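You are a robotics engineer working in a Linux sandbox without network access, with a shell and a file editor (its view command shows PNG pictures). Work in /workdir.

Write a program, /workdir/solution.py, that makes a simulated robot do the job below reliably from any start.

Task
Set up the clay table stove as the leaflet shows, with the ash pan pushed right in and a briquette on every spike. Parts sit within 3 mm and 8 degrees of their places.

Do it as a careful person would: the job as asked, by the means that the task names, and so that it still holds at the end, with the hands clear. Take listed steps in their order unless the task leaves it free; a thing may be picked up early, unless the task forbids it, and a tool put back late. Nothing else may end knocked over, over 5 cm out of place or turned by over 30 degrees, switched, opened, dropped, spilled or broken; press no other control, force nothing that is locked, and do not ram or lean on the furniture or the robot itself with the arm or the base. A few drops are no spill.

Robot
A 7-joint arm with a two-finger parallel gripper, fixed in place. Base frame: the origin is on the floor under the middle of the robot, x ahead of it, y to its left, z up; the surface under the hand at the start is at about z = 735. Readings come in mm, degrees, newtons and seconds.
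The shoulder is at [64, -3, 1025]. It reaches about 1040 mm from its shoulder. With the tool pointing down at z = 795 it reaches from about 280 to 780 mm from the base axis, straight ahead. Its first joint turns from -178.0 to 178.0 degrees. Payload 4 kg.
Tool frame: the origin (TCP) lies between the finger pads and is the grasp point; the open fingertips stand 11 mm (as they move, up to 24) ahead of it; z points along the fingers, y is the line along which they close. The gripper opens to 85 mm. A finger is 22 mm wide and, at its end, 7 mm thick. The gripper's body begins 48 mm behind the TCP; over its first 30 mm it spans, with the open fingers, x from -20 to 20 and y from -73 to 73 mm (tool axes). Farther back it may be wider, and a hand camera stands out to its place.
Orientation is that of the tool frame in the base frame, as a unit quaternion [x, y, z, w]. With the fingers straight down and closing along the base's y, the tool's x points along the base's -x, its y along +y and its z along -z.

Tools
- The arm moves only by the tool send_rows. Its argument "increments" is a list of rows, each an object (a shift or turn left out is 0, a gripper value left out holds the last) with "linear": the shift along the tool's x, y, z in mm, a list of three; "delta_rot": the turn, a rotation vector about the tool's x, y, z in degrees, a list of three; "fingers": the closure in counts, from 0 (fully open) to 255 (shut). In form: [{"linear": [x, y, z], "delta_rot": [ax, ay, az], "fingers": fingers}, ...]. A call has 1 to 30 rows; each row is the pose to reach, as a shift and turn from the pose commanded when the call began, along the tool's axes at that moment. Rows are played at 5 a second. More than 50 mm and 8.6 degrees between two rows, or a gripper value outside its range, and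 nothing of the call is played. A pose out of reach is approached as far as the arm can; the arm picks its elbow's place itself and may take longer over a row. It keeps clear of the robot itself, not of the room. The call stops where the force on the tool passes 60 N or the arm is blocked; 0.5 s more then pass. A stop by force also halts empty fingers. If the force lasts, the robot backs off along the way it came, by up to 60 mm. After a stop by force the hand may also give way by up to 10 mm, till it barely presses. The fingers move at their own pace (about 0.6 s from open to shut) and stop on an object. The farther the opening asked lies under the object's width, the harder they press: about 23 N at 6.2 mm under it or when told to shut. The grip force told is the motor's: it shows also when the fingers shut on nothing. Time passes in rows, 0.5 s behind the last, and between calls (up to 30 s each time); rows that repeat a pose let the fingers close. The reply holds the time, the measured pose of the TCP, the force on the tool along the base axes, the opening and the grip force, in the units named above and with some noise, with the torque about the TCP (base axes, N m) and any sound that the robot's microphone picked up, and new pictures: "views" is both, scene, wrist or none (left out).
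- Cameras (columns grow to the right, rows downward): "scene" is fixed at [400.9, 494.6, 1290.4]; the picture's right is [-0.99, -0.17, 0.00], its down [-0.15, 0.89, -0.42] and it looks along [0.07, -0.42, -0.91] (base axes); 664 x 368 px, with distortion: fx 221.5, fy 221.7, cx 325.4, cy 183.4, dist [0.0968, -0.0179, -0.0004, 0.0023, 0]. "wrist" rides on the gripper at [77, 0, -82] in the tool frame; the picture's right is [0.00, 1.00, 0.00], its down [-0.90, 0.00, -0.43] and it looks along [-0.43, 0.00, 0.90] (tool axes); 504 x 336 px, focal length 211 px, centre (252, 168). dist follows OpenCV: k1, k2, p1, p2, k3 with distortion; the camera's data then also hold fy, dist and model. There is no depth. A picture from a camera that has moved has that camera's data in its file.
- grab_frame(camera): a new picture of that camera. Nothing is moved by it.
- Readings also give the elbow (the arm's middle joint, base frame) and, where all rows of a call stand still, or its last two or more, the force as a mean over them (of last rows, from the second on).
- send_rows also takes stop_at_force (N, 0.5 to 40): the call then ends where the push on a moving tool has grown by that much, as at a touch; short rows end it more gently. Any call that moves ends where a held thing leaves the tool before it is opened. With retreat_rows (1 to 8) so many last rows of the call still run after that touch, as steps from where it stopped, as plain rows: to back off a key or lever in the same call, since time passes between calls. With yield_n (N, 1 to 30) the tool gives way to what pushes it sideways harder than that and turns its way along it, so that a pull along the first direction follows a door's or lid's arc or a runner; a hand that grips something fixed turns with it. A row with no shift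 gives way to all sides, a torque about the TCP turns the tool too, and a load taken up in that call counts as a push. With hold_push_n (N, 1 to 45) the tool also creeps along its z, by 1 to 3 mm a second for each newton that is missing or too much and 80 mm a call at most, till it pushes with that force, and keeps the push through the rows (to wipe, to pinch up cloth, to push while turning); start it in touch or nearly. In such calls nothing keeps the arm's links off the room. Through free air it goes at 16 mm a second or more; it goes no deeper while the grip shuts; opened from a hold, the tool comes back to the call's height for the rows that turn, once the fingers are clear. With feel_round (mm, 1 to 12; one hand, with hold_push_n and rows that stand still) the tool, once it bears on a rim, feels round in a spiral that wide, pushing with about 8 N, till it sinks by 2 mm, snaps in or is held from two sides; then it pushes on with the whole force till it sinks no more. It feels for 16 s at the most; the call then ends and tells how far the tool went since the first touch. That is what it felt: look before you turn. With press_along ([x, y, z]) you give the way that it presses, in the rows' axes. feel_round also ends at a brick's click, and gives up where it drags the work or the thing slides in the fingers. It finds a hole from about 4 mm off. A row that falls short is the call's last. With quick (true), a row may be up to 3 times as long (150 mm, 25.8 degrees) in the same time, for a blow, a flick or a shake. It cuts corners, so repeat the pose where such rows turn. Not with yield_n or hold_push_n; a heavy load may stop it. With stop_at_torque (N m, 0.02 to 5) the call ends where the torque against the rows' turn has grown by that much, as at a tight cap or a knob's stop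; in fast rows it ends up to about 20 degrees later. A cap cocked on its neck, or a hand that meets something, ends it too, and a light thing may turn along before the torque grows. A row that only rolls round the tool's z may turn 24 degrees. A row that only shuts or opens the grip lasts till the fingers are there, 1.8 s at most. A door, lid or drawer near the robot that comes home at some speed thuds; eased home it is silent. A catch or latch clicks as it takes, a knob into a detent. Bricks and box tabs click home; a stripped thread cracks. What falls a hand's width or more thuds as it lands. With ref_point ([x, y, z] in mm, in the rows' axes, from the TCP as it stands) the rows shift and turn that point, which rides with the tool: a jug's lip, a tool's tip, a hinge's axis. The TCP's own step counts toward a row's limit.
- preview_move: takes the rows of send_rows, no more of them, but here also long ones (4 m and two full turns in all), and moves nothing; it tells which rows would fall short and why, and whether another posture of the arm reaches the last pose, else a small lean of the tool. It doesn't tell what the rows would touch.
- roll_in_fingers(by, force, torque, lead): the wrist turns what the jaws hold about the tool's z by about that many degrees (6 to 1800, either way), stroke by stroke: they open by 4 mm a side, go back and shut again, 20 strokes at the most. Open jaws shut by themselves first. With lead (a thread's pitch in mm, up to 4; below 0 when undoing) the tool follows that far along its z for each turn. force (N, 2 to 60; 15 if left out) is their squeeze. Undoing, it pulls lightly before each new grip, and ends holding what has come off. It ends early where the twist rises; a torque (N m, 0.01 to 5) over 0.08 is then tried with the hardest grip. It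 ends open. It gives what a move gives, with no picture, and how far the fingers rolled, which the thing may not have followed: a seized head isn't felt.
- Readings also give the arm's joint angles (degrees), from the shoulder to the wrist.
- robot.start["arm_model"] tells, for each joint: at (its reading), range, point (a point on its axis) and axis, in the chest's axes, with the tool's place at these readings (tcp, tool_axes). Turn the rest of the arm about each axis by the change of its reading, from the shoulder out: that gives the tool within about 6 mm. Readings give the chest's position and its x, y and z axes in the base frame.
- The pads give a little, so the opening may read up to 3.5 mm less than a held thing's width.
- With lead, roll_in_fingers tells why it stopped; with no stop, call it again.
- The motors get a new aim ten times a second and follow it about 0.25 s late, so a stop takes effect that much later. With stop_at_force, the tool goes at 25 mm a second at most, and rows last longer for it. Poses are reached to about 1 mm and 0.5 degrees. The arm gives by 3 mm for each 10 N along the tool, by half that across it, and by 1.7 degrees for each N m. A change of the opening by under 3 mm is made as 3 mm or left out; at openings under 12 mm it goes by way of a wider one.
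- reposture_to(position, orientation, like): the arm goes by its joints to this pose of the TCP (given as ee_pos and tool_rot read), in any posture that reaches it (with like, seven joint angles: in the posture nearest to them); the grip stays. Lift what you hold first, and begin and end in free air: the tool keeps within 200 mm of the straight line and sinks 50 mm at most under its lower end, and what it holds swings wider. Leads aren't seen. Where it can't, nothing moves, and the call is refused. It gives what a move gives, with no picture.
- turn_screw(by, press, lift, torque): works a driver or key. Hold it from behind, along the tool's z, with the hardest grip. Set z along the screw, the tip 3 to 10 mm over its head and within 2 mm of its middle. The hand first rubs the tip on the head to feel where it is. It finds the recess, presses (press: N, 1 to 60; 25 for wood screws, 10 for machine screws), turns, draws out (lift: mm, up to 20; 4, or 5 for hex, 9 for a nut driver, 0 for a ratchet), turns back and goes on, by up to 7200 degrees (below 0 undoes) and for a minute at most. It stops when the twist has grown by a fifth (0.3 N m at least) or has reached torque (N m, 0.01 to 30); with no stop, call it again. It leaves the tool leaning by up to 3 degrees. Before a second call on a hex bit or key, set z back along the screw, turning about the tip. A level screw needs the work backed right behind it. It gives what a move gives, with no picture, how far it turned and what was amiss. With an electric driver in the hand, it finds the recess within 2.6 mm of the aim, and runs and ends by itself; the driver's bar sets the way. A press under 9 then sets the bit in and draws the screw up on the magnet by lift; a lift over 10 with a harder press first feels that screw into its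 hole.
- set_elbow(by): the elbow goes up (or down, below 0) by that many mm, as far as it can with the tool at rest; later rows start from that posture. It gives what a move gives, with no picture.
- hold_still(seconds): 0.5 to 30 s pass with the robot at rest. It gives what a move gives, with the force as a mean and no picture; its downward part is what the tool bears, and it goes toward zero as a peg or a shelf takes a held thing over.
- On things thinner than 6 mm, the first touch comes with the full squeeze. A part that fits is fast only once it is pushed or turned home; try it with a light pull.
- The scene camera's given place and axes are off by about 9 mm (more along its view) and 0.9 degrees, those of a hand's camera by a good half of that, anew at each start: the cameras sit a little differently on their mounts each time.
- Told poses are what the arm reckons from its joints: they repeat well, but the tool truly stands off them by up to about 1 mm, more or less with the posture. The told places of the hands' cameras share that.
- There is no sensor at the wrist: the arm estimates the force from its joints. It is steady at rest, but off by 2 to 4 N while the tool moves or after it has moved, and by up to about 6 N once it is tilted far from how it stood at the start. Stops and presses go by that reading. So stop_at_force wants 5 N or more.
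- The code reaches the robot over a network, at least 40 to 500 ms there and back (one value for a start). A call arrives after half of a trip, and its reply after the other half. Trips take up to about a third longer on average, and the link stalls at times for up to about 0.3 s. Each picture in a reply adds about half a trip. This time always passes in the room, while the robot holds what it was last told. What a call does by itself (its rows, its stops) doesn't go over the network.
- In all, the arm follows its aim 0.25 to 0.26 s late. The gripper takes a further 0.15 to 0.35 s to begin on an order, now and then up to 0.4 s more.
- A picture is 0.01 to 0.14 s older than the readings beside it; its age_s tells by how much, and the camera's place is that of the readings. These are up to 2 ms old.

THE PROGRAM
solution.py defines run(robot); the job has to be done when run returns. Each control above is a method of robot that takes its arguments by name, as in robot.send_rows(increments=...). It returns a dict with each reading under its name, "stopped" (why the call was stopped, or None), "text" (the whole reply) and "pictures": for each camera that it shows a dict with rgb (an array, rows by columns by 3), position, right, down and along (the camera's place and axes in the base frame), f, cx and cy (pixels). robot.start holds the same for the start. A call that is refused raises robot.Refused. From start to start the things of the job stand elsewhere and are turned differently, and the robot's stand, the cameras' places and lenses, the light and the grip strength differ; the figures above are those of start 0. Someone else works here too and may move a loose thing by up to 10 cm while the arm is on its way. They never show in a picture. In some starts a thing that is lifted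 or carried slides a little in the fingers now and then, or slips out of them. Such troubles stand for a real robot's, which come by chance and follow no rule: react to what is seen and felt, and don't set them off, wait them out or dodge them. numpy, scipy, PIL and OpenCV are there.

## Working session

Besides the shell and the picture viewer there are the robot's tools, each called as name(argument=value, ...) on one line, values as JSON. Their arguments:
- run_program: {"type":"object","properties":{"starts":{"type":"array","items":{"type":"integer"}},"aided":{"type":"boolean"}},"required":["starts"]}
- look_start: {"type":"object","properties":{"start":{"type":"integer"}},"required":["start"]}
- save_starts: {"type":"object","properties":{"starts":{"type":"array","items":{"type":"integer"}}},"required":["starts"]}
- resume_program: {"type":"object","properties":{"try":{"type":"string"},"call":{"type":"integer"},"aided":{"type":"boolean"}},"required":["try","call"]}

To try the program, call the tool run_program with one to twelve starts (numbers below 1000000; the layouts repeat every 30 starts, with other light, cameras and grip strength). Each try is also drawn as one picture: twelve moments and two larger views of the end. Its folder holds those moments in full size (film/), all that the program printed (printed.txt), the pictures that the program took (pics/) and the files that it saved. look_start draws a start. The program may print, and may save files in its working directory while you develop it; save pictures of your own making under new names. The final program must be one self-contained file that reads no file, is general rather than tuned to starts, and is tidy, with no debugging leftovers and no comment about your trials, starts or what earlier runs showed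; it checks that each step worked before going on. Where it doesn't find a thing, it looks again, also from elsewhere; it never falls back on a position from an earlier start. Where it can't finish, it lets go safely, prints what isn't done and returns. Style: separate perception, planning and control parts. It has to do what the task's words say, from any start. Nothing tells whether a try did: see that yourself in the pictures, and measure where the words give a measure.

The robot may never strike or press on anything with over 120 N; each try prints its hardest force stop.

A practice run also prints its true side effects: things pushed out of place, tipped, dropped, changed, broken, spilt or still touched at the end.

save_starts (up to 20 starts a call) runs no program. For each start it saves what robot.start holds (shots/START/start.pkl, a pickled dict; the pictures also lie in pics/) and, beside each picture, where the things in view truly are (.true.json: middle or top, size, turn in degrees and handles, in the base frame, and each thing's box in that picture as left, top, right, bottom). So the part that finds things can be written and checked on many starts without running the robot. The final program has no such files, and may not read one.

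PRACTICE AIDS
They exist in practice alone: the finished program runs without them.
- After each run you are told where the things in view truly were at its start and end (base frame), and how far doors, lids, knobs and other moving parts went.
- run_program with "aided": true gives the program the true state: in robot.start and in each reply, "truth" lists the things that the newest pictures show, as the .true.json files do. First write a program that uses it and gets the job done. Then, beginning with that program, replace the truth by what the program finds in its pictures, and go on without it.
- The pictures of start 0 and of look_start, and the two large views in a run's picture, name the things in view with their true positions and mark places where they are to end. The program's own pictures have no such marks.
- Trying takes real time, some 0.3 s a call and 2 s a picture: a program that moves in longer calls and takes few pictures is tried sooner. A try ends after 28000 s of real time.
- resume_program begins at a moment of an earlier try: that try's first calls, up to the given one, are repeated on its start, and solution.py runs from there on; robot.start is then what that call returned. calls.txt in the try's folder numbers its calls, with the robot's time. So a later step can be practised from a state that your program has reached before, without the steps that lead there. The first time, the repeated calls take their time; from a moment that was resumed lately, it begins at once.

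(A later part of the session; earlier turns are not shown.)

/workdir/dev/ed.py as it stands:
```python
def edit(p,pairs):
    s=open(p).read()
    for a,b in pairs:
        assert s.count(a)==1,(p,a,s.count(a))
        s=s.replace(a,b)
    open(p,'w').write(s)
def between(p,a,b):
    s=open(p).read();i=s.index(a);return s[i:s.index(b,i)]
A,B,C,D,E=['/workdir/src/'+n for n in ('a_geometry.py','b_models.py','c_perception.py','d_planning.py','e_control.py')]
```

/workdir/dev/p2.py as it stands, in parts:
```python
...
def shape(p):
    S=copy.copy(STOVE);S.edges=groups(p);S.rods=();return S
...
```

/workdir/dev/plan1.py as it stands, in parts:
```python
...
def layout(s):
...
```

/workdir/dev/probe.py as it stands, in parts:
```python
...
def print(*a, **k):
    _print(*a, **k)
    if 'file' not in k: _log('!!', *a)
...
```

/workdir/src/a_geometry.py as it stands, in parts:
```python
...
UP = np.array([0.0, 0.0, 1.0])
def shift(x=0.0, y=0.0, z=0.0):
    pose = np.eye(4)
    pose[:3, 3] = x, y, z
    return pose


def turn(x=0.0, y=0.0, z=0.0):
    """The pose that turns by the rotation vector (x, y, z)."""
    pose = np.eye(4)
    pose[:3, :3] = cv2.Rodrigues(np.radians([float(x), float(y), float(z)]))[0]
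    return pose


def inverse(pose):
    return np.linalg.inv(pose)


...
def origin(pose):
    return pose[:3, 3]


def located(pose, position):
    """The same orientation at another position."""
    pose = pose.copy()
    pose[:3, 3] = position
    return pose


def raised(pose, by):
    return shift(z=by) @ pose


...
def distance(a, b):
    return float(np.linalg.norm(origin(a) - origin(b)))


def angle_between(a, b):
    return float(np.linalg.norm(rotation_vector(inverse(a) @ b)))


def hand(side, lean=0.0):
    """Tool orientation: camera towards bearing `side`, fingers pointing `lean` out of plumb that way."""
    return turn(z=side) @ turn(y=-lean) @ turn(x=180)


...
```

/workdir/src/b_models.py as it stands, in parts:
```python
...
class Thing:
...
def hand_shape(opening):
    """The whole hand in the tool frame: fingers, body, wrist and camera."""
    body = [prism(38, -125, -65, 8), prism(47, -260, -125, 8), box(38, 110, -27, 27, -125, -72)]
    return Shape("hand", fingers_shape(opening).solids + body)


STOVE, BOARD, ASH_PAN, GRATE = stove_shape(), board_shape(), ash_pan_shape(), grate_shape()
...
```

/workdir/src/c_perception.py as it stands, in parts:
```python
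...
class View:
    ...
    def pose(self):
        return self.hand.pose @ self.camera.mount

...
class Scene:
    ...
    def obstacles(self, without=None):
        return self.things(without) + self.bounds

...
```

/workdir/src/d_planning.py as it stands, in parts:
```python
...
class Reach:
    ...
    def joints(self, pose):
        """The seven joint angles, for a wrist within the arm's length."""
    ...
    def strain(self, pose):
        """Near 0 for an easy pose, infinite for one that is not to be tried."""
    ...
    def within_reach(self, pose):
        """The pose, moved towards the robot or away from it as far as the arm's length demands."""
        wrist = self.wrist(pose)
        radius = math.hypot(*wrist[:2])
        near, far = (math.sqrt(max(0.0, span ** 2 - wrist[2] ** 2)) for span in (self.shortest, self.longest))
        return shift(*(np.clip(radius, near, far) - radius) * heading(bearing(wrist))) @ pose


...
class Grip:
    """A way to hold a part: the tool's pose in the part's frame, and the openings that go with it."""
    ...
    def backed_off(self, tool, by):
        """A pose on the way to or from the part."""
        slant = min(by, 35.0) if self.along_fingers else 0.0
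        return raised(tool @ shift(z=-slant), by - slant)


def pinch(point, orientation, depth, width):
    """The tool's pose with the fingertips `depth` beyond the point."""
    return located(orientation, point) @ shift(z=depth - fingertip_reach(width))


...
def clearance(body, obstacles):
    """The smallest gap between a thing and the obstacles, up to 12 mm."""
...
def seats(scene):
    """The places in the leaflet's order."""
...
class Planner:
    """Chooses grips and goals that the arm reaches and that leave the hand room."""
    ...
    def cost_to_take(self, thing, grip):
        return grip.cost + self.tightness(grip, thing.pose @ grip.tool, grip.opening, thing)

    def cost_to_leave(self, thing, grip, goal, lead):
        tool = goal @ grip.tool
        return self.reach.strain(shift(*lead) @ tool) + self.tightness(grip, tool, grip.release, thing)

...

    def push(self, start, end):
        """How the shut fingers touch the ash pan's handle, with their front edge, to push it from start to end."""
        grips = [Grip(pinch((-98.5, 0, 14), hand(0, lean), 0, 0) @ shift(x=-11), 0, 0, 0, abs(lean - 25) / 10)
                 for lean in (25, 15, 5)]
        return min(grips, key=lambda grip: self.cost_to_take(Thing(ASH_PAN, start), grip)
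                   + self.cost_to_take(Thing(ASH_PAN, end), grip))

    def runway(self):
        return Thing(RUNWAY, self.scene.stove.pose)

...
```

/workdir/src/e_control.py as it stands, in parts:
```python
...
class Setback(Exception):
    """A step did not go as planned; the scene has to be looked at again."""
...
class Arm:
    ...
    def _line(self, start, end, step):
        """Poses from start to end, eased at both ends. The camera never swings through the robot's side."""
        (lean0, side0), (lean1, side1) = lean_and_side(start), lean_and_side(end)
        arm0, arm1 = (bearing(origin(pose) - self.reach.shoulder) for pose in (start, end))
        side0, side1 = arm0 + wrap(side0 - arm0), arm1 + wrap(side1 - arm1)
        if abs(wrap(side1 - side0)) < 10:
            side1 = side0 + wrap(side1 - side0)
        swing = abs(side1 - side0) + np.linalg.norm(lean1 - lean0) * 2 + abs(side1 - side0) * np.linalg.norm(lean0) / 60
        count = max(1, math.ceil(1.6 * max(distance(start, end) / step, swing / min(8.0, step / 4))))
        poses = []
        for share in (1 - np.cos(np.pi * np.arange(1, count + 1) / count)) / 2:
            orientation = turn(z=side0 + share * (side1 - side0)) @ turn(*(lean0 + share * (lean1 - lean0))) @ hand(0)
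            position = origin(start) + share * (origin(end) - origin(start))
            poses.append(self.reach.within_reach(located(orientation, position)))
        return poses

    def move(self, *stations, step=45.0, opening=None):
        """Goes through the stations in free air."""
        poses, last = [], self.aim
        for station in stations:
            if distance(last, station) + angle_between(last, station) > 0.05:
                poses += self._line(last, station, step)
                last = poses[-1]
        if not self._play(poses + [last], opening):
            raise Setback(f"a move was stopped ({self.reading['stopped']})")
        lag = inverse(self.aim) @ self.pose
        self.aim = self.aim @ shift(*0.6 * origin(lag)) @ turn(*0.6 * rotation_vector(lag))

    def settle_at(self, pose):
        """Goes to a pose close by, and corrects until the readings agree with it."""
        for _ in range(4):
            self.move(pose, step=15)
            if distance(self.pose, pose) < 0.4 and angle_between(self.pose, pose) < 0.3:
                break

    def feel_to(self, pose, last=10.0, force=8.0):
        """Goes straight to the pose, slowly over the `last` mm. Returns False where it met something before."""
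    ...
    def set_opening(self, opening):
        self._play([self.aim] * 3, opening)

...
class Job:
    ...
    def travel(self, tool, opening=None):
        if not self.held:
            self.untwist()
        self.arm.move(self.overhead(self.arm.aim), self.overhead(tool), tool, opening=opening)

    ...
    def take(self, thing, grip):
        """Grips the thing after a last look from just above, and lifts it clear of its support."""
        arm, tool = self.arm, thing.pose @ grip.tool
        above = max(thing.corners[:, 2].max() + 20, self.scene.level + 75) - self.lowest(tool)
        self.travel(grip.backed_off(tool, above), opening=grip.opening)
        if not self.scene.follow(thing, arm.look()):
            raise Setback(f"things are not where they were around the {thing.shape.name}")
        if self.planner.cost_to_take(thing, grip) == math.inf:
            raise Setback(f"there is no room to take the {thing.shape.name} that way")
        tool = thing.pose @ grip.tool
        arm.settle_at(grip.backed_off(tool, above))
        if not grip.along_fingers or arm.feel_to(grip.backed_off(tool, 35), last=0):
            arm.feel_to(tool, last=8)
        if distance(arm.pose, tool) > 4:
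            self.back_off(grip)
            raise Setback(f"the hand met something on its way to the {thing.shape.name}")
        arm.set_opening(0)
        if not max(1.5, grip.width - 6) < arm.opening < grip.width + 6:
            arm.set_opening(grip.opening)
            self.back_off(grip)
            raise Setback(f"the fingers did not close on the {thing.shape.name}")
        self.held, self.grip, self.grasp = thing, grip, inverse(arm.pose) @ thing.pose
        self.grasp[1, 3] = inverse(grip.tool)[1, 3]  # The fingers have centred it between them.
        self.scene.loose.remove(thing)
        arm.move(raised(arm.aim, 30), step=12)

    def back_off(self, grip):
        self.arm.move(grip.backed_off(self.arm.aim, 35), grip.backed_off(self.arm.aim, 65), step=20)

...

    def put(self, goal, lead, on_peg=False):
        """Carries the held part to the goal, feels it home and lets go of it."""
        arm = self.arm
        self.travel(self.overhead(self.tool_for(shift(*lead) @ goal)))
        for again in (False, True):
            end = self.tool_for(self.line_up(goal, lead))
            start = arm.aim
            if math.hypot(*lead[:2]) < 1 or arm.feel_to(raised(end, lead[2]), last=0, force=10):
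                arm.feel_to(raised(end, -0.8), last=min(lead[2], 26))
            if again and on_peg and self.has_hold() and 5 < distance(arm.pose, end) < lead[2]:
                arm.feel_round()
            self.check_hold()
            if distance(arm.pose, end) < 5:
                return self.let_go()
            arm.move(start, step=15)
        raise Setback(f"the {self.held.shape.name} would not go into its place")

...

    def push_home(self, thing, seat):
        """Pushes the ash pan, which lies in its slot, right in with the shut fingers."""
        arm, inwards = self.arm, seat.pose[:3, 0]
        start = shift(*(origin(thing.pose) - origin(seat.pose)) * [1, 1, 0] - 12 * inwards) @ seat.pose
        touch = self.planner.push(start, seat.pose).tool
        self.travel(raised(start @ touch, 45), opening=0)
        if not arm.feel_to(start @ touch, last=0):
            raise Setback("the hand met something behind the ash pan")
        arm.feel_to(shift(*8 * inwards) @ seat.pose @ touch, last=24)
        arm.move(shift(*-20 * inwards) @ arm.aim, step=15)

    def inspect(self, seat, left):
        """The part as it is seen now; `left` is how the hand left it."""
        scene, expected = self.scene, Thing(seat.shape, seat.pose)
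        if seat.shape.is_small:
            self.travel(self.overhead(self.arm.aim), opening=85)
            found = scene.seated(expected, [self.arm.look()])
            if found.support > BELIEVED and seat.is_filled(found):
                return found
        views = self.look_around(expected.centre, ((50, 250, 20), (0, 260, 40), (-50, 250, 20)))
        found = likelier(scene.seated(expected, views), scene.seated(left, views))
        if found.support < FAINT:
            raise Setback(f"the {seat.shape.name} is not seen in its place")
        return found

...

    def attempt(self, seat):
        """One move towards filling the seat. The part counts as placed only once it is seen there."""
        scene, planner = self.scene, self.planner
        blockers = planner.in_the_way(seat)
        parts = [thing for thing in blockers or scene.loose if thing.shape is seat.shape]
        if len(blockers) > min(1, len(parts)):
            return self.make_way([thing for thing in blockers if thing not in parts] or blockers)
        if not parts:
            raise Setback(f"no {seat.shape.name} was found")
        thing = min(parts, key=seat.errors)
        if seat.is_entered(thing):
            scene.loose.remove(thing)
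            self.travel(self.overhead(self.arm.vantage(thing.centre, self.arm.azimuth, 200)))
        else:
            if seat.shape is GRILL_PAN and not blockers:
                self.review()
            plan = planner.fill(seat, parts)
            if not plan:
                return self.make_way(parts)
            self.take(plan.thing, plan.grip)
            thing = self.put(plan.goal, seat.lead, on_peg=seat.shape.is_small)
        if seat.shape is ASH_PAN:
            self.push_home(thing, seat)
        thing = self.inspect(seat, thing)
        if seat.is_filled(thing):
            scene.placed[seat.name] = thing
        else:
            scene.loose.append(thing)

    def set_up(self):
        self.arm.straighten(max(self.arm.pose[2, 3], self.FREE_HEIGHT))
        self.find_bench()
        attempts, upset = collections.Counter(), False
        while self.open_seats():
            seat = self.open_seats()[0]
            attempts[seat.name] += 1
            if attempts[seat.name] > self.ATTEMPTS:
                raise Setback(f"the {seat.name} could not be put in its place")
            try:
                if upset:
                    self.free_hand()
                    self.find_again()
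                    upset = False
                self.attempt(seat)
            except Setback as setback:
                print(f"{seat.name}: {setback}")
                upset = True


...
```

```bash
cd /workdir; tail -5 runs/023_start45/calls.txt | cut -c1-300; cd dev; ./py chk.py 023; grep -h "DROPPED\|settle\|!!\|let go pan\|^\[.*plan ('pan\|plan None" ../runs/023_start62/log.txt ../runs/023_start69/log.txt | cut -c1-220
```

```text
228 572.2 s send_rows
229 585.6 s send_rows
230 588.5 s send_rows
231 589.3 s send_rows
232 590.3 s send_rows
023_start43 1 pan:2.0/0/0 letgo 1 str 4 oor 0
023_start45 4 pan:1.0/0/0 gra:1.4/0/0 bri:1.0/0/0 bri:0.2/0/0 letgo 4 str 3 oor 1
023_start62 12 pan:1.4/0/0 gra:2.2/0/0 bri:1.4/1/0 bri:1.2/0/0 bri:1.3/0/0 bri:1.0/0/0 bri:1.3/0/180 bri:1.4/0/0 res:0.6/0/0 res:0.6/0/0 res:1.0/0/0 pan:1.4/0/0 letgo 16 str 11 oor 0
023_start69 12 pan:0.0/0/0 gra:1.4/0/0 bri:0.0/0/180 bri:0.8/0/0 bri:1.0/0/0 bri:0.8/0/0 bri:0.2/0/0 bri:1.4/0/0 res:0.6/0/0 res:0.9/0/0 res:1.0/0/0 pan:1.4/0/0 letgo 13 str 8 oor 0
[ 103.5 c30] settle v12 briquette [494.5   2.9 752.1] tilt 90.0 yaw 80.5 sup 0.76/279 => briquette [494.4   3.1 752.1] tilt 90.0 yaw 81.1 sup 0.86/157 ERR [-0.6  0.1  0.1] tt 90
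[ 103.5 c30] plan None
[ 103.5 c30] plan None
[ 128.4 c41] DROPPED ash pan 0 5
[ 128.4 c41] !! ash pan: injected drop
[ 194.1 c62] settle v22 briquette [495.    2.9 752. ] tilt 89.9 yaw 80.8 sup 0.79/234 => briquette [494.5   3.1 752. ] tilt 89.9 yaw 81.0 sup 0.87/157 ERR [-0.5  0.1  0. ] tt 90
[ 194.1 c62] plan None
[ 194.1 c62] plan None
[ 305.6 c102] settle v34 briquette [494.4   2.9 751.7] tilt 89.9 yaw 80.9 sup 0.80/238 => briquette [494.4   3.1 751.7] tilt 89.9 yaw 81.3 sup 0.81/157 ERR [-0.6  0.1 -0.3] tt 90
[ 407.1 c146] DROPPED grate 2 4
[ 407.1 c146] !! grate: injected drop
[ 474.0 c168] settle v50 briquette [494.7   2.7 751.8] tilt 89.9 yaw 81.2 sup 0.78/243 => briquette [494.4   2.9 751.7] tilt 89.9 yaw 81.2 sup 0.88/157 ERR [-0.6 -0.1 -0.3] tt 90
[ 545.4 c201] DROPPED briquette 3 4
[ 545.4 c201] !! briquette 1: injected drop
[ 614.0 c223] settle v66 briquette [494.4   2.7 751.6] tilt 89.9 yaw 81.2 sup 0.81/239 => briquette [494.4   2.7 751.6] tilt 89.9 yaw 81.2 sup 0.88/157 ERR [-0.6 -0.3 -0.4] tt 90
[ 639.7 c231] settle v69 briquette [ 560.5 -288.1  752.1] tilt 90.0 yaw 23.3 sup 0.69/66 => briquette [ 560.9 -288.2  751.9] tilt 90.0 yaw 22.7 sup 0.85/181 ERR [-0.1 -0.2 -0.1] tt 90
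[ 647.2 c233] !! briquette 1: things are not where they were around the briquette
[ 713.0 c255] settle v79 briquette [494.6   2.6 751.5] tilt 89.9 yaw 81.0 sup 0.81/238 => briquette [494.5   3.  751.6] tilt 89.9 yaw 81.3 sup 0.89/157 ERR [-0.5 -0.  -0.4] tt 90
[ 732.8 c262] settle v82 briquette [ 560.6 -288.5  751.9] tilt 90.0 yaw 22.6 sup 0.70/66 => briquette [ 560.9 -288.1  751.8] tilt 90.0 yaw 22.6 sup 0.83/179 ERR [-0.1 -0.1 -0.2] tt 90
[ 748.3 c268] settle v85 briquette [774.  -88.1 770.6] tilt 0.0 yaw 35.2 sup 0.69/203 => briquette [774.1 -87.8 770.5] tilt 0.0 yaw 35.9 sup 0.85/166 ERR [ 0.1  0.2 -0.5] tt 0
[ 917.1 c356] plan None
[1071.9 c405] settle v113 briquette [618.7 -34.9 771. ] tilt 0.3 yaw 179.7 sup 0.71/221 => briquette [618.9 -35.  770.7] tilt 0.3 yaw -179.6 sup 0.84/160 ERR [-0.1 -0.  -0.3] tt 180
[1092.7 c413] settle v116 briquette [ 561.2 -287.9  751.7] tilt 90.0 yaw 23.2 sup 0.70/67 => briquette [ 560.8 -288.2  751.7] tilt 90.0 yaw 23.0 sup 0.85/171 ERR [-0.2 -0.2 -0.3] tt 90
[1133.7 c436] plan None
[1251.5 c477] settle v132 briquette [ 588.  -160.   771.8] tilt 1.4 yaw -3.5 sup 0.80/181 => briquette [ 588.8 -160.5  771.5] tilt 1.4 yaw -2.6 sup 0.74/177 ERR [-0.2 -0.5  0.5] tt 0
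[1295.2 c499] plan ('pan rest', array([557.8, 377.3, 757.8]), np.float64(1.0), (array([ -0.1, -22.2,   0. ]), 30.036937709015408), 29.92868564315684, 46)
[1317.2 c510] DROPPED pan rest 1 4
[1317.2 c510] !! pan rest 1: injected drop
[1381.0 c532] settle v146 pan rest [631.6 374.9 756.5] tilt 90.0 yaw 81.8 sup 0.61/179 => pan rest [631.3 375.9 756.5] tilt 90.0 yaw 86.3 sup 0.55/156 ERR [ 0.3 -0.1 -0.5] tt 89
[1381.0 c532] plan ('pan rest', array([466.7, 450. , 748.1]), 1.1, (array([  0.4, -21.9,   0. ]), 29.930080957001113), 29.92868564315684, 46)
[1400.0 c540] DROPPED pan rest 0 5
[1400.0 c540] !! pan rest 1: injected drop
[1469.6 c563] settle v156 pan rest [468.4 447.3 747.9] tilt 0.0 yaw 0.0 sup 0.75/167 => pan rest [468.5 447.6 747.9] tilt 0.0 yaw 0.0 sup 0.70/146 ERR [-0.5 -0.4 -0.1] tt 0
[1490.5 c570] settle v159 pan rest [630.7 375.4 756.4] tilt 90.0 yaw 83.8 sup 0.71/149 => pan rest [631.3 376.6 756.4] tilt 90.0 yaw 85.2 sup 0.58/159 ERR [ 0.3  0.6 -0.6] tt 89
[1490.5 c570] plan ('pan rest', array([468.5, 447.6, 747.9]), 1.1, (array([  0., -22.,   0.]), 30.003477615541264), 29.92868564315684, 46)
[1512.9 c581] DROPPED pan rest 2 5
[1512.9 c581] !! pan rest 1: injected drop
[1576.6 c602] settle v169 pan rest [468.9 445.3 747.9] tilt 0.0 yaw 0.0 sup 0.73/168 => pan rest [468.8 445.4 747.8] tilt 0.0 yaw 0.0 sup 0.70/146 ERR [-0.2 -0.6 -0.2] tt 0
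[1597.5 c609] settle v172 pan rest [631.4 375.  756.4] tilt 90.0 yaw 84.7 sup 0.68/180 => pan rest [631.5 376.2 756.3] tilt 90.0 yaw 83.7 sup 0.54/154 ERR [ 0.5  0.2 -0.7] tt 89
[1597.5 c609] plan ('pan rest', array([468.8, 445.4, 747.8]), 1.1, (array([  0., -22.,   0.]), 30.003468078324207), 29.92868564315684, 46)
[1629.1 c625] let go pan rest [807.9 293.6 858.4] [-0.4, -1.8, 3.4] [13.3, 65.8, -26.9, 34.1, 23.7, 62.2, 2.5]
[1635.2 c629] plan ('pan rest', array([557.7, 321.3, 758. ]), 0.0, (array([ -0.4, -12.4,   0. ]), 29.99563094883154), 29.92529147823897, 46)
[1662.9 c645] let go pan rest [636.1 293.7 857.4] [0.5, -0.3, 3.1] [14.0, 48.4, -25.8, 69.7, 23.5, 55.1, -11.7]
[1669.1 c649] plan None
[1669.1 c649] plan ('pan rest', array([631.5, 376.2, 756.3]), np.float64(8.7), (array([ -0., -30.,   0.]), -6.280783843799019), -59.99972056752495, np.float64(43.9999999997146))
[1715.1 c669] let go pan rest [619.3  -5.3 760.9] [0.4, -0.9, 0.6] [-20.3, 74.6, -15.2, 39.9, -13.4, 94.0, -44.7]
[1783.4 c692] settle v192 pan rest [621.2 -10.6 758.5] tilt 2.4 yaw 30.3 sup 0.72/225 => pan rest [621.6  -9.9 756.8] tilt 2.9 yaw 30.5 sup 0.73/162 ERR [-0.4  0.1 -1.2] tt 0
[1783.4 c692] plan ('pan rest', array([621.6,  -9.9, 756.8]), 0.0, (array([  2.8, -11.3,   0. ]), 0.2375435481781658), -0.07500649311916689, 46)
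[1816.0 c708] let go pan rest [721.3 146.2 857. ] [0.0, -1.5, 1.4] [14.6, 49.9, 2.7, 61.6, 0.1, 57.3, -13.1]
[1876.1 c732] DROPPED grill pan 4 5
[1876.1 c732] !! grill pan: injected drop
[2007.5 c784] !! The stove is set up.
[  96.6 c31] DROPPED ash pan 2 4
[  96.6 c31] !! ash pan: injected drop
[ 249.7 c90] DROPPED grate 0 4
[ 249.7 c90] !! grate: injected drop
[ 371.8 c143] DROPPED briquette 2 4
[ 371.8 c143] !! briquette 1: injected drop
[ 445.2 c166] settle v45 briquette [ 600.5 -330.3  760.1] tilt 0.0 yaw 17.1 sup 0.85/70 => briquette [ 600.7 -330.3  760.1] tilt 0.0 yaw 17.5 sup 0.92/168 ERR [-1.3 -0.3 -0.9] tt 180
[ 695.3 c295] plan ('pan rest', array([457.6, 277.2, 757.4]), 0.0, (array([  0.2, -12. ,   0. ]), 29.973550953837833), 30.011508969143364, 46)
[ 716.3 c306] DROPPED pan rest 2 4
[ 716.3 c306] !! pan rest 1: injected drop
[ 786.8 c329] settle v79 pan rest [455.3 276.  757.2] tilt 0.0 yaw 0.0 sup 0.77/206 => pan rest [455.6 275.9 757.2] tilt 0.0 yaw 0.0 sup 0.71/160 ERR [-0.4 -1.1 -0.8] tt 0
[ 786.8 c329] plan ('pan rest', array([455.6, 275.9, 757.2]), np.float64(0.0), (array([  0., -12.,   0.]), 30.005877887380283), 30.011508969143364, 46)
[ 810.4 c340] DROPPED pan rest 1 4
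[ 810.4 c340] !! pan rest 1: injected drop
[ 881.1 c363] settle v89 pan rest [455.3 273.3 757.2] tilt 0.0 yaw 0.0 sup 0.78/209 => pan rest [455.4 273.5 757.2] tilt 0.0 yaw 0.0 sup 0.71/155 ERR [-0.6 -1.5 -0.8] tt 0
[ 881.1 c363] plan ('pan rest', array([455.4, 273.5, 757.2]), 0.1, (array([  0., -12.,   0.]), 60.00449335985845), 30.011508969143332, 46)
[ 906.5 c375] DROPPED pan rest 1 4
[ 906.5 c375] !! pan rest 1: injected drop
[ 976.4 c398] settle v99 pan rest [455.  274.9 757.2] tilt 0.0 yaw 0.0 sup 0.79/204 => pan rest [455.4 274.4 757.1] tilt 0.0 yaw 0.0 sup 0.71/157 ERR [-0.6 -1.6 -0.9] tt 0
[ 976.4 c398] plan ('pan rest', array([455.4, 274.4, 757.1]), 0.1, (array([  0., -12.,   0.]), 60.00315080537257), 30.011508969143332, 46)
[ 986.8 c401] !! pan rest 1: things are not where they were around the pan rest
[1049.2 c422] settle v109 pan rest [515.9 261.3 757.1] tilt 0.0 yaw 0.0 sup 0.75/215 => pan rest [515.8 261.  757.1] tilt 0.0 yaw 0.0 sup 0.69/147 ERR [-0.2 -1.  -0.9] tt 0
[1049.2 c422] plan ('pan rest', array([457.9, 220.8, 757.7]), 0.2, (array([  0.3, -11.6,   0. ]), -0.02639798249840742), 30.011508969143364, 46)
[1083.7 c441] let go pan rest [707.9 192.5 858.2] [-0.9, 1.1, 0.3] [8.4, 50.7, -15.2, 61.9, 11.2, 57.3, 8.0]
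[1089.9 c445] plan ('pan rest', array([403.1, 362.6, 747.6]), 0.3, (array([  0.3, -11.3,   0. ]), 0.008976689345468409), 30.011508969143364, 46)
[1117.1 c458] let go pan rest [536.5 192.3 856.6] [-0.9, 0.4, -0.4] [10.4, 31.6, -15.3, 100.3, 11.0, 37.9, -1.5]
[1123.8 c462] plan ('pan rest', array([515.8, 261. , 757.1]), 0.5, (array([ -0., -12.,   0.]), -29.99978239751371), 0.014552863538136786, 46)
[1157.3 c481] let go pan rest [622.2  43.5 856.7] [0.1, -0.8, 0.6] [0.8, 35.8, -6.2, 90.9, 6.7, 41.7, -10.3]
[1214.3 c506] DROPPED grill pan 1 5
[1214.3 c506] !! grill pan: injected drop
[1401.2 c584] !! The stove is set up.
```

```bash
cd /workdir/dev; cat > /tmp/t2.py <<'EOF'
from plan1 import *
for s in (0,1,9,15,29):
    sc,R=layout(s);P=Planner(sc,R);sc.loose=[]
    seat=next(seats(sc))
    for x in (-83.5,-87):
      for lean in (10,15,20,25,30,35):
        g=Grip(pinch((x,0,6.5),hand(0,lean),0,18),18,32,28)
        tool=seat.pose@g.tool
        gaps=[round(float(clearance(Thing(hand_shape(32),g.backed_off(tool,by)),sc.obstacles())),1) for by in (0,20,50,90)]
        print(s,origin(sc.stove.pose)[:2],x,lean,gaps,round(R.strain(tool),1),round(R.strain(shift(-50,0,0)@tool),1),round(R.strain(shift(-50,0,60)@tool),1),np.round(R.joints(tool)))
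EOF
./py /tmp/t2.py
```

```text
0 [672. 294.] -83.5 10 [1.9, 1.2, 2.5, 10.0] 0.0 0.1 0.1 [ 34.  46.   0.  90.   9.  36. -41.]
0 [672. 294.] -83.5 15 [6.4, 5.3, 2.7, 10.1] 0.1 0.2 0.1 [ 36.  45.   0.  95.  18.  30. -51.]
0 [672. 294.] -83.5 20 [10.6, 5.5, 3.0, 10.2] 0.4 0.7 0.4 [ 38.  44.   0. 100.  32.  24. -66.]
0 [672. 294.] -83.5 25 [11.4, 5.9, 3.4, 10.3] 1.1 1.9 0.9 [ 40.  43.   0. 104.  52.  20. -88.]
0 [672. 294.] -83.5 30 [12.0, 6.3, 3.8, 10.3] 2.9 4.2 2.0 [  42.   44.    0.  108.   77.   20. -114.]
0 [672. 294.] -83.5 35 [12.0, 6.8, 4.3, 10.4] 5.4 6.8 3.8 [  44.   44.    0.  112.   97.   24. -137.]
0 [672. 294.] -87 10 [5.4, 3.7, 6.0, 10.6] 0.0 0.1 0.1 [ 34.  46.   0.  90.  10.  36. -42.]
0 [672. 294.] -87 15 [9.2, 7.5, 6.2, 11.2] 0.1 0.2 0.1 [ 36.  44.   0.  95.  18.  29. -51.]
0 [672. 294.] -87 20 [12.0, 9.0, 6.5, 11.8] 0.4 0.7 0.4 [ 38.  43.   0. 100.  32.  24. -66.]
0 [672. 294.] -87 25 [12.0, 9.4, 6.8, 12.0] 1.2 2.0 0.9 [ 40.  43.   0. 105.  53.  20. -89.]
0 [672. 294.] -87 30 [12.0, 9.8, 7.3, 12.0] 3.0 4.3 2.0 [  43.   43.    0.  109.   77.   20. -115.]
0 [672. 294.] -87 35 [12.0, 10.3, 7.8, 12.0] 5.5 6.8 3.9 [  45.   44.    0.  113.   98.   24. -137.]
1 [722. 294.] -83.5 10 [1.9, 1.2, 2.5, 10.0] 0.0 0.0 0.0 [ 31.  50.   0.  80.   8.  42. -37.]
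1 [722. 294.] -83.5 15 [6.4, 5.3, 2.7, 10.1] 0.1 0.1 0.1 [ 33.  48.   0.  86.  14.  34. -44.]
1 [722. 294.] -83.5 20 [10.6, 5.5, 3.0, 10.2] 0.2 0.4 0.2 [ 35.  47.   0.  91.  25.  27. -55.]
1 [722. 294.] -83.5 25 [11.4, 5.9, 3.4, 10.3] 0.6 1.1 0.6 [ 36.  46.   0.  96.  42.  22. -73.]
1 [722. 294.] -83.5 30 [12.0, 6.3, 3.8, 10.3] 1.8 2.9 1.4 [ 38.  46.   0. 101.  65.  20. -98.]
1 [722. 294.] -83.5 35 [12.0, 6.8, 4.3, 10.4] 4.0 5.4 2.9 [  40.   47.    0.  105.   89.   22. -124.]
1 [722. 294.] -87 10 [5.4, 3.7, 6.0, 10.6] 0.0 0.0 0.0 [ 32.  50.   0.  80.   8.  41. -37.]
1 [722. 294.] -87 15 [9.2, 7.5, 6.2, 11.2] 0.1 0.1 0.1 [ 33.  48.   0.  86.  15.  34. -45.]
1 [722. 294.] -87 20 [12.0, 9.0, 6.5, 11.8] 0.2 0.4 0.2 [ 35.  47.   0.  92.  25.  27. -56.]
1 [722. 294.] -87 25 [12.0, 9.4, 6.8, 12.0] 0.7 1.2 0.6 [ 37.  46.   0.  97.  42.  22. -74.]
1 [722. 294.] -87 30 [12.0, 9.8, 7.3, 12.0] 1.9 3.0 1.4 [ 38.  46.   0. 101.  66.  20. -99.]
1 [722. 294.] -87 35 [12.0, 10.3, 7.8, 12.0] 4.1 5.5 3.0 [  40.   47.    0.  105.   90.   22. -125.]
9 [622. 144.] -83.5 10 [1.9, 1.2, 2.5, 10.0] 0.0 0.1 0.0 [ 21.  36.   0. 113.  10.  21. -29.]
9 [622. 144.] -83.5 15 [6.4, 5.3, 2.7, 10.1] 0.5 1.7 0.1 [ 22.  35.   0. 118.  25.  13. -46.]
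9 [622. 144.] -83.5 20 [10.6, 5.5, 3.0, 10.2] 3.1 6.2 0.8 [ 24.  35.   0. 123.  69.   9. -91.]
9 [622. 144.] -83.5 25 [11.4, 5.9, 3.4, 10.3] inf inf 3.7 [  26.   35.    0.  128.  121.   12. -145.]
9 [622. 144.] -83.5 30 [12.0, 6.3, 3.8, 10.3] inf inf inf [  28.   37.    0.  133.  140.   21. -167.]
9 [622. 144.] -83.5 35 [12.0, 6.8, 4.3, 10.4] inf inf inf [  30.   39.    0.  137.  147.   32. -176.]
9 [622. 144.] -87 10 [5.4, 3.7, 6.0, 10.6] 0.0 0.1 0.0 [ 21.  36.   0. 114.  10.  21. -30.]
9 [622. 144.] -87 15 [9.2, 7.5, 6.2, 11.2] 0.6 1.8 0.1 [ 22.  35.   0. 119.  26.  13. -47.]
9 [622. 144.] -87 20 [12.0, 9.0, 6.5, 11.8] 3.2 6.5 0.8 [ 24.  35.   0. 124.  71.   8. -94.]
9 [622. 144.] -87 25 [12.0, 9.4, 6.8, 12.0] inf inf 3.9 [  26.   35.    0.  129.  122.   13. -147.]
9 [622. 144.] -87 30 [12.0, 9.8, 7.3, 12.0] inf inf inf [  28.   37.    0.  133.  140.   22. -167.]
9 [622. 144.] -87 35 [12.0, 10.3, 7.8, 12.0] inf inf inf [  30.   39.    0.  137.  147.   32. -177.]
15 [622. 344.] -83.5 10 [1.9, 1.2, 2.5, 10.0] 0.1 0.1 0.1 [ 42.  45.   0.  91.  11.  36. -51.]
15 [622. 344.] -83.5 15 [6.4, 5.3, 2.7, 10.1] 0.2 0.4 0.2 [ 44.  44.   0.  96.  21.  31. -61.]
15 [622. 344.] -83.5 20 [10.6, 5.5, 3.0, 10.2] 0.6 0.9 0.5 [ 47.  43.   0. 101.  34.  26. -76.]
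15 [622. 344.] -83.5 25 [11.4, 5.9, 3.4, 10.3] 1.4 2.0 1.1 [ 49.  43.   0. 104.  52.  24. -96.]
15 [622. 344.] -83.5 30 [12.0, 6.3, 3.8, 10.3] 2.9 3.7 2.1 [  51.   44.    0.  108.   71.   24. -116.]
15 [622. 344.] -83.5 35 [12.0, 6.8, 4.3, 10.4] 4.8 5.7 3.5 [  54.   45.    0.  111.   87.   28. -135.]
15 [622. 344.] -87 10 [5.4, 3.7, 6.0, 10.6] 0.1 0.1 0.1 [ 42.  45.   0.  92.  11.  36. -51.]
15 [622. 344.] -87 15 [9.2, 7.5, 6.2, 11.2] 0.2 0.4 0.2 [ 44.  44.   0.  97.  21.  30. -62.]
15 [622. 344.] -87 20 [12.0, 9.0, 6.5, 11.8] 0.6 0.9 0.5 [ 47.  43.   0. 101.  35.  26. -77.]
15 [622. 344.] -87 25 [12.0, 9.4, 6.8, 12.0] 1.4 2.1 1.1 [ 49.  43.   0. 105.  52.  24. -96.]
15 [622. 344.] -87 30 [12.0, 9.8, 7.3, 12.0] 2.9 3.8 2.1 [  52.   44.    0.  108.   71.   25. -117.]
15 [622. 344.] -87 35 [12.0, 10.3, 7.8, 12.0] 4.9 5.8 3.5 [  54.   45.    0.  112.   87.   28. -135.]
29 [722.  94.] -83.5 10 [1.9, 1.2, 2.5, 10.0] 0.0 0.0 0.0 [ 11.  43.   0.  96.   4.  31. -14.]
29 [722.  94.] -83.5 15 [6.4, 5.3, 2.7, 10.1] 0.0 0.1 0.0 [ 12.  42.   0. 102.   8.  22. -19.]
29 [722.  94.] -83.5 20 [10.6, 5.5, 3.0, 10.2] 0.5 2.1 0.1 [ 12.  40.   0. 108.  20.  13. -31.]
29 [722.  94.] -83.5 25 [11.4, 5.9, 3.4, 10.3] inf inf 1.7 [ 13.  40.   0. 114.  70.   6. -82.]
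29 [722.  94.] -83.5 30 [12.0, 6.3, 3.8, 10.3] inf inf inf [  14.   40.    0.  119.  139.   11. -152.]
29 [722.  94.] -83.5 35 [12.0, 6.8, 4.3, 10.4] inf inf inf [  15.   41.    0.  123.  155.   21. -169.]
29 [722.  94.] -87 10 [5.4, 3.7, 6.0, 10.6] 0.0 0.0 0.0 [ 11.  43.   0.  97.   4.  30. -14.]
29 [722.  94.] -87 15 [9.2, 7.5, 6.2, 11.2] 0.0 0.1 0.0 [ 12.  41.   0. 103.   8.  21. -19.]
29 [722.  94.] -87 20 [12.0, 9.0, 6.5, 11.8] 0.6 2.2 0.1 [ 13.  40.   0. 109.  21.  12. -32.]
29 [722.  94.] -87 25 [12.0, 9.4, 6.8, 12.0] inf inf 1.8 [ 13.  40.   0. 114.  74.   6. -86.]
29 [722.  94.] -87 30 [12.0, 9.8, 7.3, 12.0] inf inf inf [  14.   40.    0.  119.  140.   11. -153.]
29 [722.  94.] -87 35 [12.0, 10.3, 7.8, 12.0] inf inf inf [  15.   41.    0.  124.  155.   21. -169.]
```

```bash
cd /workdir; grep -h "grate\|drift\|found" runs/023_start62/log.txt | grep -v "^      " | cut -c1-220 | head -30; grep -h "errors" runs/02[0-3]*/log.txt | sed 's/.*errors //' | sed 's/ [0-9] \[/ [/' | tr -d '[]' | awk '{k=$1; e=$(NF-1); n[k]++; s[k]+=e; if(e>m[k])m[k]=e} END{for(k in n)print k,n[k],s[k]/n[k],m[k]}'; cd dev; ./py chk.py 02 | cut -c1-200
```

```text
[  68.2 c24] found (v9) stove [721.9 244.  800.8] tilt 0.0 yaw -0.1 sup 0.71/1582 
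[ 164.8 c56] found (v19) stove [721.9 244.  800.8] tilt 0.0 yaw -0.1 sup 0.71/1582 
[ 276.1 c96] found (v31) stove [721.9 244.  800.8] tilt 0.0 yaw -0.1 sup 0.71/1582 
[ 385.8 c135] plan ('grate', array([750.5,   8.9, 775.7]), 0.0, (array([ -0.1, -15.8,   0. ]), -0.23137081821848252), 29.92630081253798, 44)
[ 392.6 c137] follow v41 True grate [751.3   9.  775.9] tilt 0.8 yaw 30.0 sup 0.79/174  ERR [-0.7 -0.  -0.1] tt 0
[ 407.1 c146] DROPPED grate 2 4
[ 407.1 c146] !! grate: injected drop
[ 441.1 c160] found (v47) stove [721.9 244.  800.8] tilt 0.0 yaw -0.1 sup 0.71/1582 
[ 474.0 c168] plan ('grate', array([750.5,   8.8, 775.8]), 0.0, (array([ -0., -15.,   0.]), 0.4255328413876469), 29.92630081253798, 44)
[ 479.1 c170] follow v51 True grate [750.2   9.  776. ] tilt 0.0 yaw 30.6 sup 0.82/173  ERR [-0.8  0.  -0. ] tt 0
[ 490.7 c176] in hand v52 grate sup 0.78/153 slide [ 0.4 -0.2  0.1] [ 0.  0. -0.] w 17.8  ERR [-0.   0.4 -0. ] tt 0
[ 490.7 c176]    drift [0.8 0.7 0.1]
[ 494.9 c179] in hand v53 grate sup 0.80/151 slide [-0.  -0.  -0.2] [-0.  0.  0.] w 17.8  ERR [-0.3  0.4  0. ] tt 0
[ 494.9 c179]    drift [0.9 0.7 0.1]
[ 504.3 c184] let go grate [723.2 245.7 822. ] [0.6, -1.8, -2.1] [16.8, 53.0, -4.7, 60.4, 1.1, 51.8, 10.3]
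[ 525.4 c192] seated v56 grate [723.3 245.5 821.8] tilt 0.1 yaw 0.4 sup 0.71/636 moved [1.4 1.5 0.1]  ERR [-0.7  0.5 -0.2] tt 0
[ 525.4 c192] seated v56 grate [723.2 245.5 822. ] tilt 0.2 yaw 60.4 sup 0.71/636 moved [-0.  -0.2 -0. ]  ERR [-0.8  0.5 -0. ] tt 0
[ 525.4 c192]    errors grate [2.  0.5]
[ 588.8 c217] found (v63) stove [721.9 244.  800.8] tilt 0.0 yaw -0.1 sup 0.71/1582 
[ 681.4 c247] found (v76) stove [721.9 244.  800.8] tilt 0.0 yaw -0.1 sup 0.71/1582 
[1042.0 c398] found (v110) stove [721.9 244.  800.8] tilt 0.0 yaw -0.1 sup 0.71/1582 
[1220.0 c470] found (v129) stove [721.9 244.  800.8] tilt 0.0 yaw -0.1 sup 0.71/1582 
[1349.2 c524] found (v143) stove [721.9 244.  800.8] tilt 0.0 yaw -0.1 sup 0.71/1582 
[1439.1 c556] found (v153) stove [721.9 244.  800.8] tilt 0.0 yaw -0.1 sup 0.71/1582 
[1545.0 c595] found (v166) stove [721.9 244.  800.8] tilt 0.0 yaw -0.1 sup 0.71/1582 
[1755.0 c685] found (v189) stove [721.9 244.  800.8] tilt 0.0 yaw -0.1 sup 0.71/1582 
[1844.5 c719] seated v199 grate [723.4 245.5 822.1] tilt 0.3 yaw 0.6 sup 0.63/497 moved [ 0.1 -0.   0.3]  ERR [-0.6  0.5  0.1] tt 0
[1914.2 c747] found (v206) stove [721.9 244.  800.8] tilt 0.0 yaw -0.1 sup 0.71/1582 
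[1938.4 c754] seated v209 grate [723.3 245.6 822. ] tilt 0.3 yaw 0.6 sup 0.63/497 moved [0.  0.1 0.2]  ERR [-0.7  0.6  0. ] tt 0
pan 100 0.542 1.1
ash 35 3.08571 17.
grill 33 2.41515 5.
briquette 218 0.522936 1.7
grate 20 1.05 2.
020_start31 10 pan:0.0/0/0 gra:2.2/0/0 bri:1.4/0/0 bri:1.0/1/0 bri:1.3/0/0 bri:1.6/0/0 bri:2.0/0/0 bri:1.4/0/0 res:0.6/0/0 res:0.9/0/0 letgo 10 str 15 oor 0
020_start32 0  letgo 0 str 1 oor 1
020_start36 12 pan:0.0/0/0 gra:1.4/0/0 bri:1.0/0/0 bri:1.0/0/0 bri:0.8/0/0 bri:1.2/0/0 bri:1.0/0/0 bri:1.0/0/180 res:0.6/0/0 res:0.9/0/0 res:0.0/0/0 pan:2.2/0/0 letgo 17 str 9 oor 0
020_start37 12 pan:1.0/0/0 gra:1.0/0/0 bri:1.0/0/0 bri:1.0/0/0 bri:0.8/0/0 bri:0.2/0/0 bri:0.2/0/0 bri:0.0/0/0 res:0.6/0/0 res:0.6/0/0 res:0.0/0/0 pan:1.4/10/0 letgo 13 str 13 oor 5
020_start38 12 pan:1.0/0/0 gra:1.0/0/0 bri:1.0/0/0 bri:1.0/0/0 bri:1.0/0/0 bri:0.2/0/0 bri:0.8/0/0 bri:1.0/0/0 res:0.6/0/0 res:0.9/0/0 res:0.0/0/0 pan:1.4/1/0 letgo 12 str 4 oor 0
020_start39 0  letgo 1 str 8 oor 8
020_start50 12 pan:0.0/0/0 gra:2.2/0/0 bri:2.0/0/0 bri:2.4/0/0 bri:0.8/0/0 bri:1.6/0/0 bri:1.0/0/0 bri:1.0/0/0 res:0.6/0/0 res:0.9/0/0 res:1.0/0/0 pan:0.0/0/0 letgo 14 str 4 oor 0
020_start55 12 pan:1.0/0/0 gra:1.4/0/0 bri:1.0/0/0 bri:1.0/0/0 bri:1.3/0/0 bri:1.6/0/0 bri:1.3/0/0 bri:1.4/0/0 res:0.6/0/0 res:0.9/0/0 res:1.0/0/0 pan:1.4/0/0 letgo 12 str 6 oor 0
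021_start31 12 pan:0.0/0/0 gra:0.0/0/0 bri:0.0/0/0 bri:0.2/0/0 bri:1.0/0/0 bri:1.6/0/0 bri:0.2/0/0 bri:1.0/0/0 res:0.6/0/0 res:0.9/0/0 res:1.0/0/0 pan:1.0/0/0 letgo 12 str 1 oor 0
021_start32 12 pan:1.0/0/0 gra:1.0/0/0 bri:1.4/0/0 bri:0.2/0/0 bri:0.8/0/0 bri:1.2/0/0 bri:0.8/0/0 bri:1.4/0/180 res:0.6/0/0 res:0.6/0/0 res:0.0/0/0 pan:1.0/0/0 letgo 14 str 2 oor 0
021_start34 12 pan:0.0/0/0 gra:0.0/1/0 bri:1.0/0/0 bri:0.2/0/0 bri:0.2/0/0 bri:0.2/0/0 bri:0.2/0/0 bri:0.0/0/0 res:0.6/0/0 res:0.9/0/0 res:0.0/0/0 pan:1.0/0/0 letgo 12 str 2 oor 0
021_start37 12 pan:1.4/0/0 gra:1.4/0/0 bri:1.0/0/0 bri:1.0/0/0 bri:0.2/0/0 bri:1.6/0/0 bri:1.3/0/0 bri:1.0/0/0 res:0.6/0/0 res:0.9/0/0 res:0.0/0/0 pan:1.0/0/0 letgo 12 str 2 oor 0
021_start39 12 pan:1.0/0/0 gra:1.0/0/0 bri:0.0/0/0 bri:0.2/0/0 bri:1.3/0/0 bri:1.0/0/0 bri:2.0/1/0 bri:1.0/0/0 res:0.6/0/0 res:0.9/0/0 res:0.0/0/0 pan:1.0/0/0 letgo 15 str 4 oor 0
021_start40 12 pan:1.0/0/0 gra:1.0/0/0 bri:0.0/0/0 bri:0.2/0/0 bri:0.8/0/0 bri:0.2/0/0 bri:0.8/0/0 bri:0.0/0/0 res:0.6/0/0 res:0.9/0/0 res:1.0/0/0 pan:0.0/1/0 letgo 12 str 2 oor 0
022_start42 12 pan:0.0/0/0 gra:1.4/0/0 bri:1.0/0/0 bri:0.2/0/0 bri:1.3/1/0 bri:1.6/0/0 bri:1.3/0/0 bri:1.4/0/0 res:0.6/0/0 res:0.9/0/0 res:1.0/0/0 pan:1.0/0/0 letgo 13 str 5 oor 0
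022_start43 10 pan:2.2/1/0 gra:1.0/0/0 bri:0.0/0/0 bri:1.0/0/0 bri:1.0/0/0 bri:1.0/0/0 bri:1.0/0/0 bri:1.0/0/0 res:0.6/0/0 res:0.9/0/0 letgo 11 str 17 oor 0
022_start44 12 pan:1.0/0/0 gra:0.0/0/0 bri:1.0/0/0 bri:1.0/0/0 bri:0.8/0/0 bri:0.2/0/0 bri:1.0/0/0 bri:1.0/0/0 res:0.6/0/0 res:0.9/0/0 res:0.0/0/0 pan:1.0/0/0 letgo 12 str 6 oor 0
022_start45 9 pan:0.0/0/0 gra:1.0/0/0 bri:1.0/0/0 bri:1.0/0/0 bri:0.8/0/0 bri:1.0/0/0 bri:0.8/0/0 bri:0.0/0/0 res:0.6/0/0 letgo 9 str 12 oor 0
023_start43 1 pan:2.0/0/0 letgo 1 str 4 oor 0
023_start45 4 pan:1.0/0/0 gra:1.4/0/0 bri:1.0/0/0 bri:0.2/0/0 letgo 4 str 3 oor 1
023_start62 12 pan:1.4/0/0 gra:2.2/0/0 bri:1.4/1/0 bri:1.2/0/0 bri:1.3/0/0 bri:1.0/0/0 bri:1.3/0/180 bri:1.4/0/0 res:0.6/0/0 res:0.6/0/0 res:1.0/0/0 pan:1.4/0/0 letgo 16 str 11 oor 0
023_start69 12 pan:0.0/0/0 gra:1.4/0/0 bri:0.0/0/180 bri:0.8/0/0 bri:1.0/0/0 bri:0.8/0/0 bri:0.2/0/0 bri:1.4/0/0 res:0.6/0/0 res:0.9/0/0 res:1.0/0/0 pan:1.4/0/0 letgo 13 str 8 oor 0
```

```bash
cd /workdir/dev; cat > /tmp/e3.py <<'EOF'
from ed import *
edit(E,[(between(E,'        swing = abs(side1 - side0) + np','    def move('),
'''
        def pose_at(share):
            orientation = turn(z=side0 + share * (side1 - side0)) @ turn(*(lean0 + share * (lean1 - lean0))) @ hand(0)
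            position = origin(start) + share * (origin(end) - origin(start))
            return self.reach.within_reach(located(orientation, position))

        eighths = list(itertools.pairwise(map(pose_at, np.linspace(0, 1, 9))))
        pace = max(max(distance(a, b) / step, angle_between(a, b) / min(8.0, step / 4)) for a, b in eighths)
        count = max(1, math.ceil(1.6 * 8 * pace))
        return [pose_at(share) for share in (1 - np.cos(np.pi * np.arange(1, count + 1) / count)) / 2]

'''),
('''            except Setback as setback:
''','''            except (Setback, self.arm.robot.Refused) as setback:
'''),
# taking
('''        arm.set_opening(0)
        if not max(1.5, grip.width - 6) < arm.opening < grip.width + 6:
            arm.set_opening(grip.opening)
            self.back_off(grip)
            raise Setback(f"the fingers did not close on the {thing.shape.name}")
        self.held, self.grip, self.grasp = thing, grip, inverse(arm.pose) @ thing.pose
        self.grasp[1, 3] = inverse(grip.tool)[1, 3]  # The fingers have centred it between them.
        self.scene.loose.remove(thing)
        arm.move(raised(arm.aim, 30), step=12)
''','''        arm.set_opening(0)
        if not max(1.5, grip.width - 6) < arm.opening < grip.width + 6:
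            arm.set_opening(grip.opening)
            self.back_off(grip)
            raise Setback(f"the fingers did not close on the {thing.shape.name}")
'''),
(between(E,'        tool = thing.pose @ grip.tool\n        arm.settle_at','        if not grip.along_fingers or'),
'''        self.close_on(thing, grip, above)
        self.held, self.grip, self.grasp = thing, grip, inverse(arm.pose) @ thing.pose
        self.grasp[1, 3] = inverse(grip.tool)[1, 3]  # The fingers have centred it between them.
        self.scene.loose.remove(thing)
        arm.move(raised(arm.aim, 30), step=12)

    def close_on(self, thing, grip, above):
        """Comes down to the thing from that far above it and shuts the fingers on it."""
        arm, tool = self.arm, thing.pose @ grip.tool
        arm.settle_at(grip.backed_off(tool, above))
'''),
(between(E,'    def push_home','    def inspect'),
'''    def push_home(self, thing, seat):
        """Takes the ash pan, which lies in its slot, by the handle once more and pushes it straight to its stop."""
        arm, inwards = self.arm, seat.pose[:3, 0]
        thing = Thing(ASH_PAN, shift(*(origin(thing.pose) - origin(seat.pose)) * [1, 1, 0]) @ seat.pose)
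        grip = self.planner.pushing_grip(thing, seat.pose)
        home = seat.pose @ grip.tool
        self.travel(raised(thing.pose @ grip.tool, 60), opening=grip.opening)
        self.close_on(thing, grip, 60)
        if arm.feel_to(shift(*-12 * inwards) @ home, last=0, force=12):
            arm.settle_at(shift(*-12 * inwards) @ home)
            arm.feel_to(shift(*5 * inwards) @ arm.aim @ inverse(arm.pose) @ home, last=17)
        arm.set_opening(grip.release)
        self.back_off(grip)

'''),
('''                arm.feel_to(raised(end, -0.8), last=min(lead[2], 26))
''','''                self.lower(end, last=min(lead[2], 26))
'''),
('''    def put(self, goal''','''    def lower(self, end, last):
        """Feels the held part down to where the tool is at `end`. A wide part is centred once more on the way."""
        arm = self.arm
        if not self.held.shape.is_small:
            if not arm.feel_to(raised(end, 4), last=last - 4):
                return
            arm.settle_at(raised(end, 4))
            end = arm.aim @ inverse(arm.pose) @ end
        arm.feel_to(raised(end, -0.8), last=last)

    def put(self, goal'''),
('''    def attempt(self, seat):
        """One move towards filling the seat. The part counts as placed only once it is seen there."""
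''','''    def attempt(self, seat):
        """One move towards filling the seat. The part counts as placed only once it is seen there."""
'''),
])
edit(D,[(between(D,'    def push(self','    def runway'),
'''    def pushing_grip(self, pan, home):
        """A grip near the end of the ash pan's handle that leaves the hand room all the way in."""
        grips = [Grip(pinch((-87, 0, 6.5), hand(0, lean), 0, 18), 18, 34, 28, abs(lean - 15) / 5) for lean in (15, 20, 10)]
        return min(grips, key=lambda grip: self.cost_to_take(pan, grip) + self.cost_to_leave(pan, grip, home, 60 * UP))

''')])
EOF
./py /tmp/e3.py; python -c "import sys;print(sys.version)"; grep -n "def take" -A32 ../src/e_control.py
```

```text
3.13.15 (main, Aug  5 2026, 12:25:43) [GCC 15.3.0]
286:    def take(self, thing, grip):
287-        """Grips the thing after a last look from just above, and lifts it clear of its support."""
288-        arm, tool = self.arm, thing.pose @ grip.tool
289-        above = max(thing.corners[:, 2].max() + 20, self.scene.level + 75) - self.lowest(tool)
290-        self.travel(grip.backed_off(tool, above), opening=grip.opening)
291-        if not self.scene.follow(thing, arm.look()):
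292-            raise Setback(f"things are not where they were around the {thing.shape.name}")
293-        if self.planner.cost_to_take(thing, grip) == math.inf:
294-            raise Setback(f"there is no room to take the {thing.shape.name} that way")
295-        self.close_on(thing, grip, above)
296-        self.held, self.grip, self.grasp = thing, grip, inverse(arm.pose) @ thing.pose
297-        self.grasp[1, 3] = inverse(grip.tool)[1, 3]  # The fingers have centred it between them.
298-        self.scene.loose.remove(thing)
299-        arm.move(raised(arm.aim, 30), step=12)
300-
301-    def close_on(self, thing, grip, above):
302-        """Comes down to the thing from that far above it and shuts the fingers on it."""
303-        arm, tool = self.arm, thing.pose @ grip.tool
304-        arm.settle_at(grip.backed_off(tool, above))
305-        if not grip.along_fingers or arm.feel_to(grip.backed_off(tool, 35), last=0):
306-            arm.feel_to(tool, last=8)
307-        if distance(arm.pose, tool) > 4:
308-            self.back_off(grip)
309-            raise Setback(f"the hand met something on its way to the {thing.shape.name}")
310-        arm.set_opening(0)
311-        if not max(1.5, grip.width - 6) < arm.opening < grip.width + 6:
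312-            arm.set_opening(grip.opening)
313-            self.back_off(grip)
314-            raise Setback(f"the fingers did not close on the {thing.shape.name}")
315-
316-    def back_off(self, grip):
317-        self.arm.move(grip.backed_off(self.arm.aim, 35), grip.backed_off(self.arm.aim, 65), step=20)
318-
```

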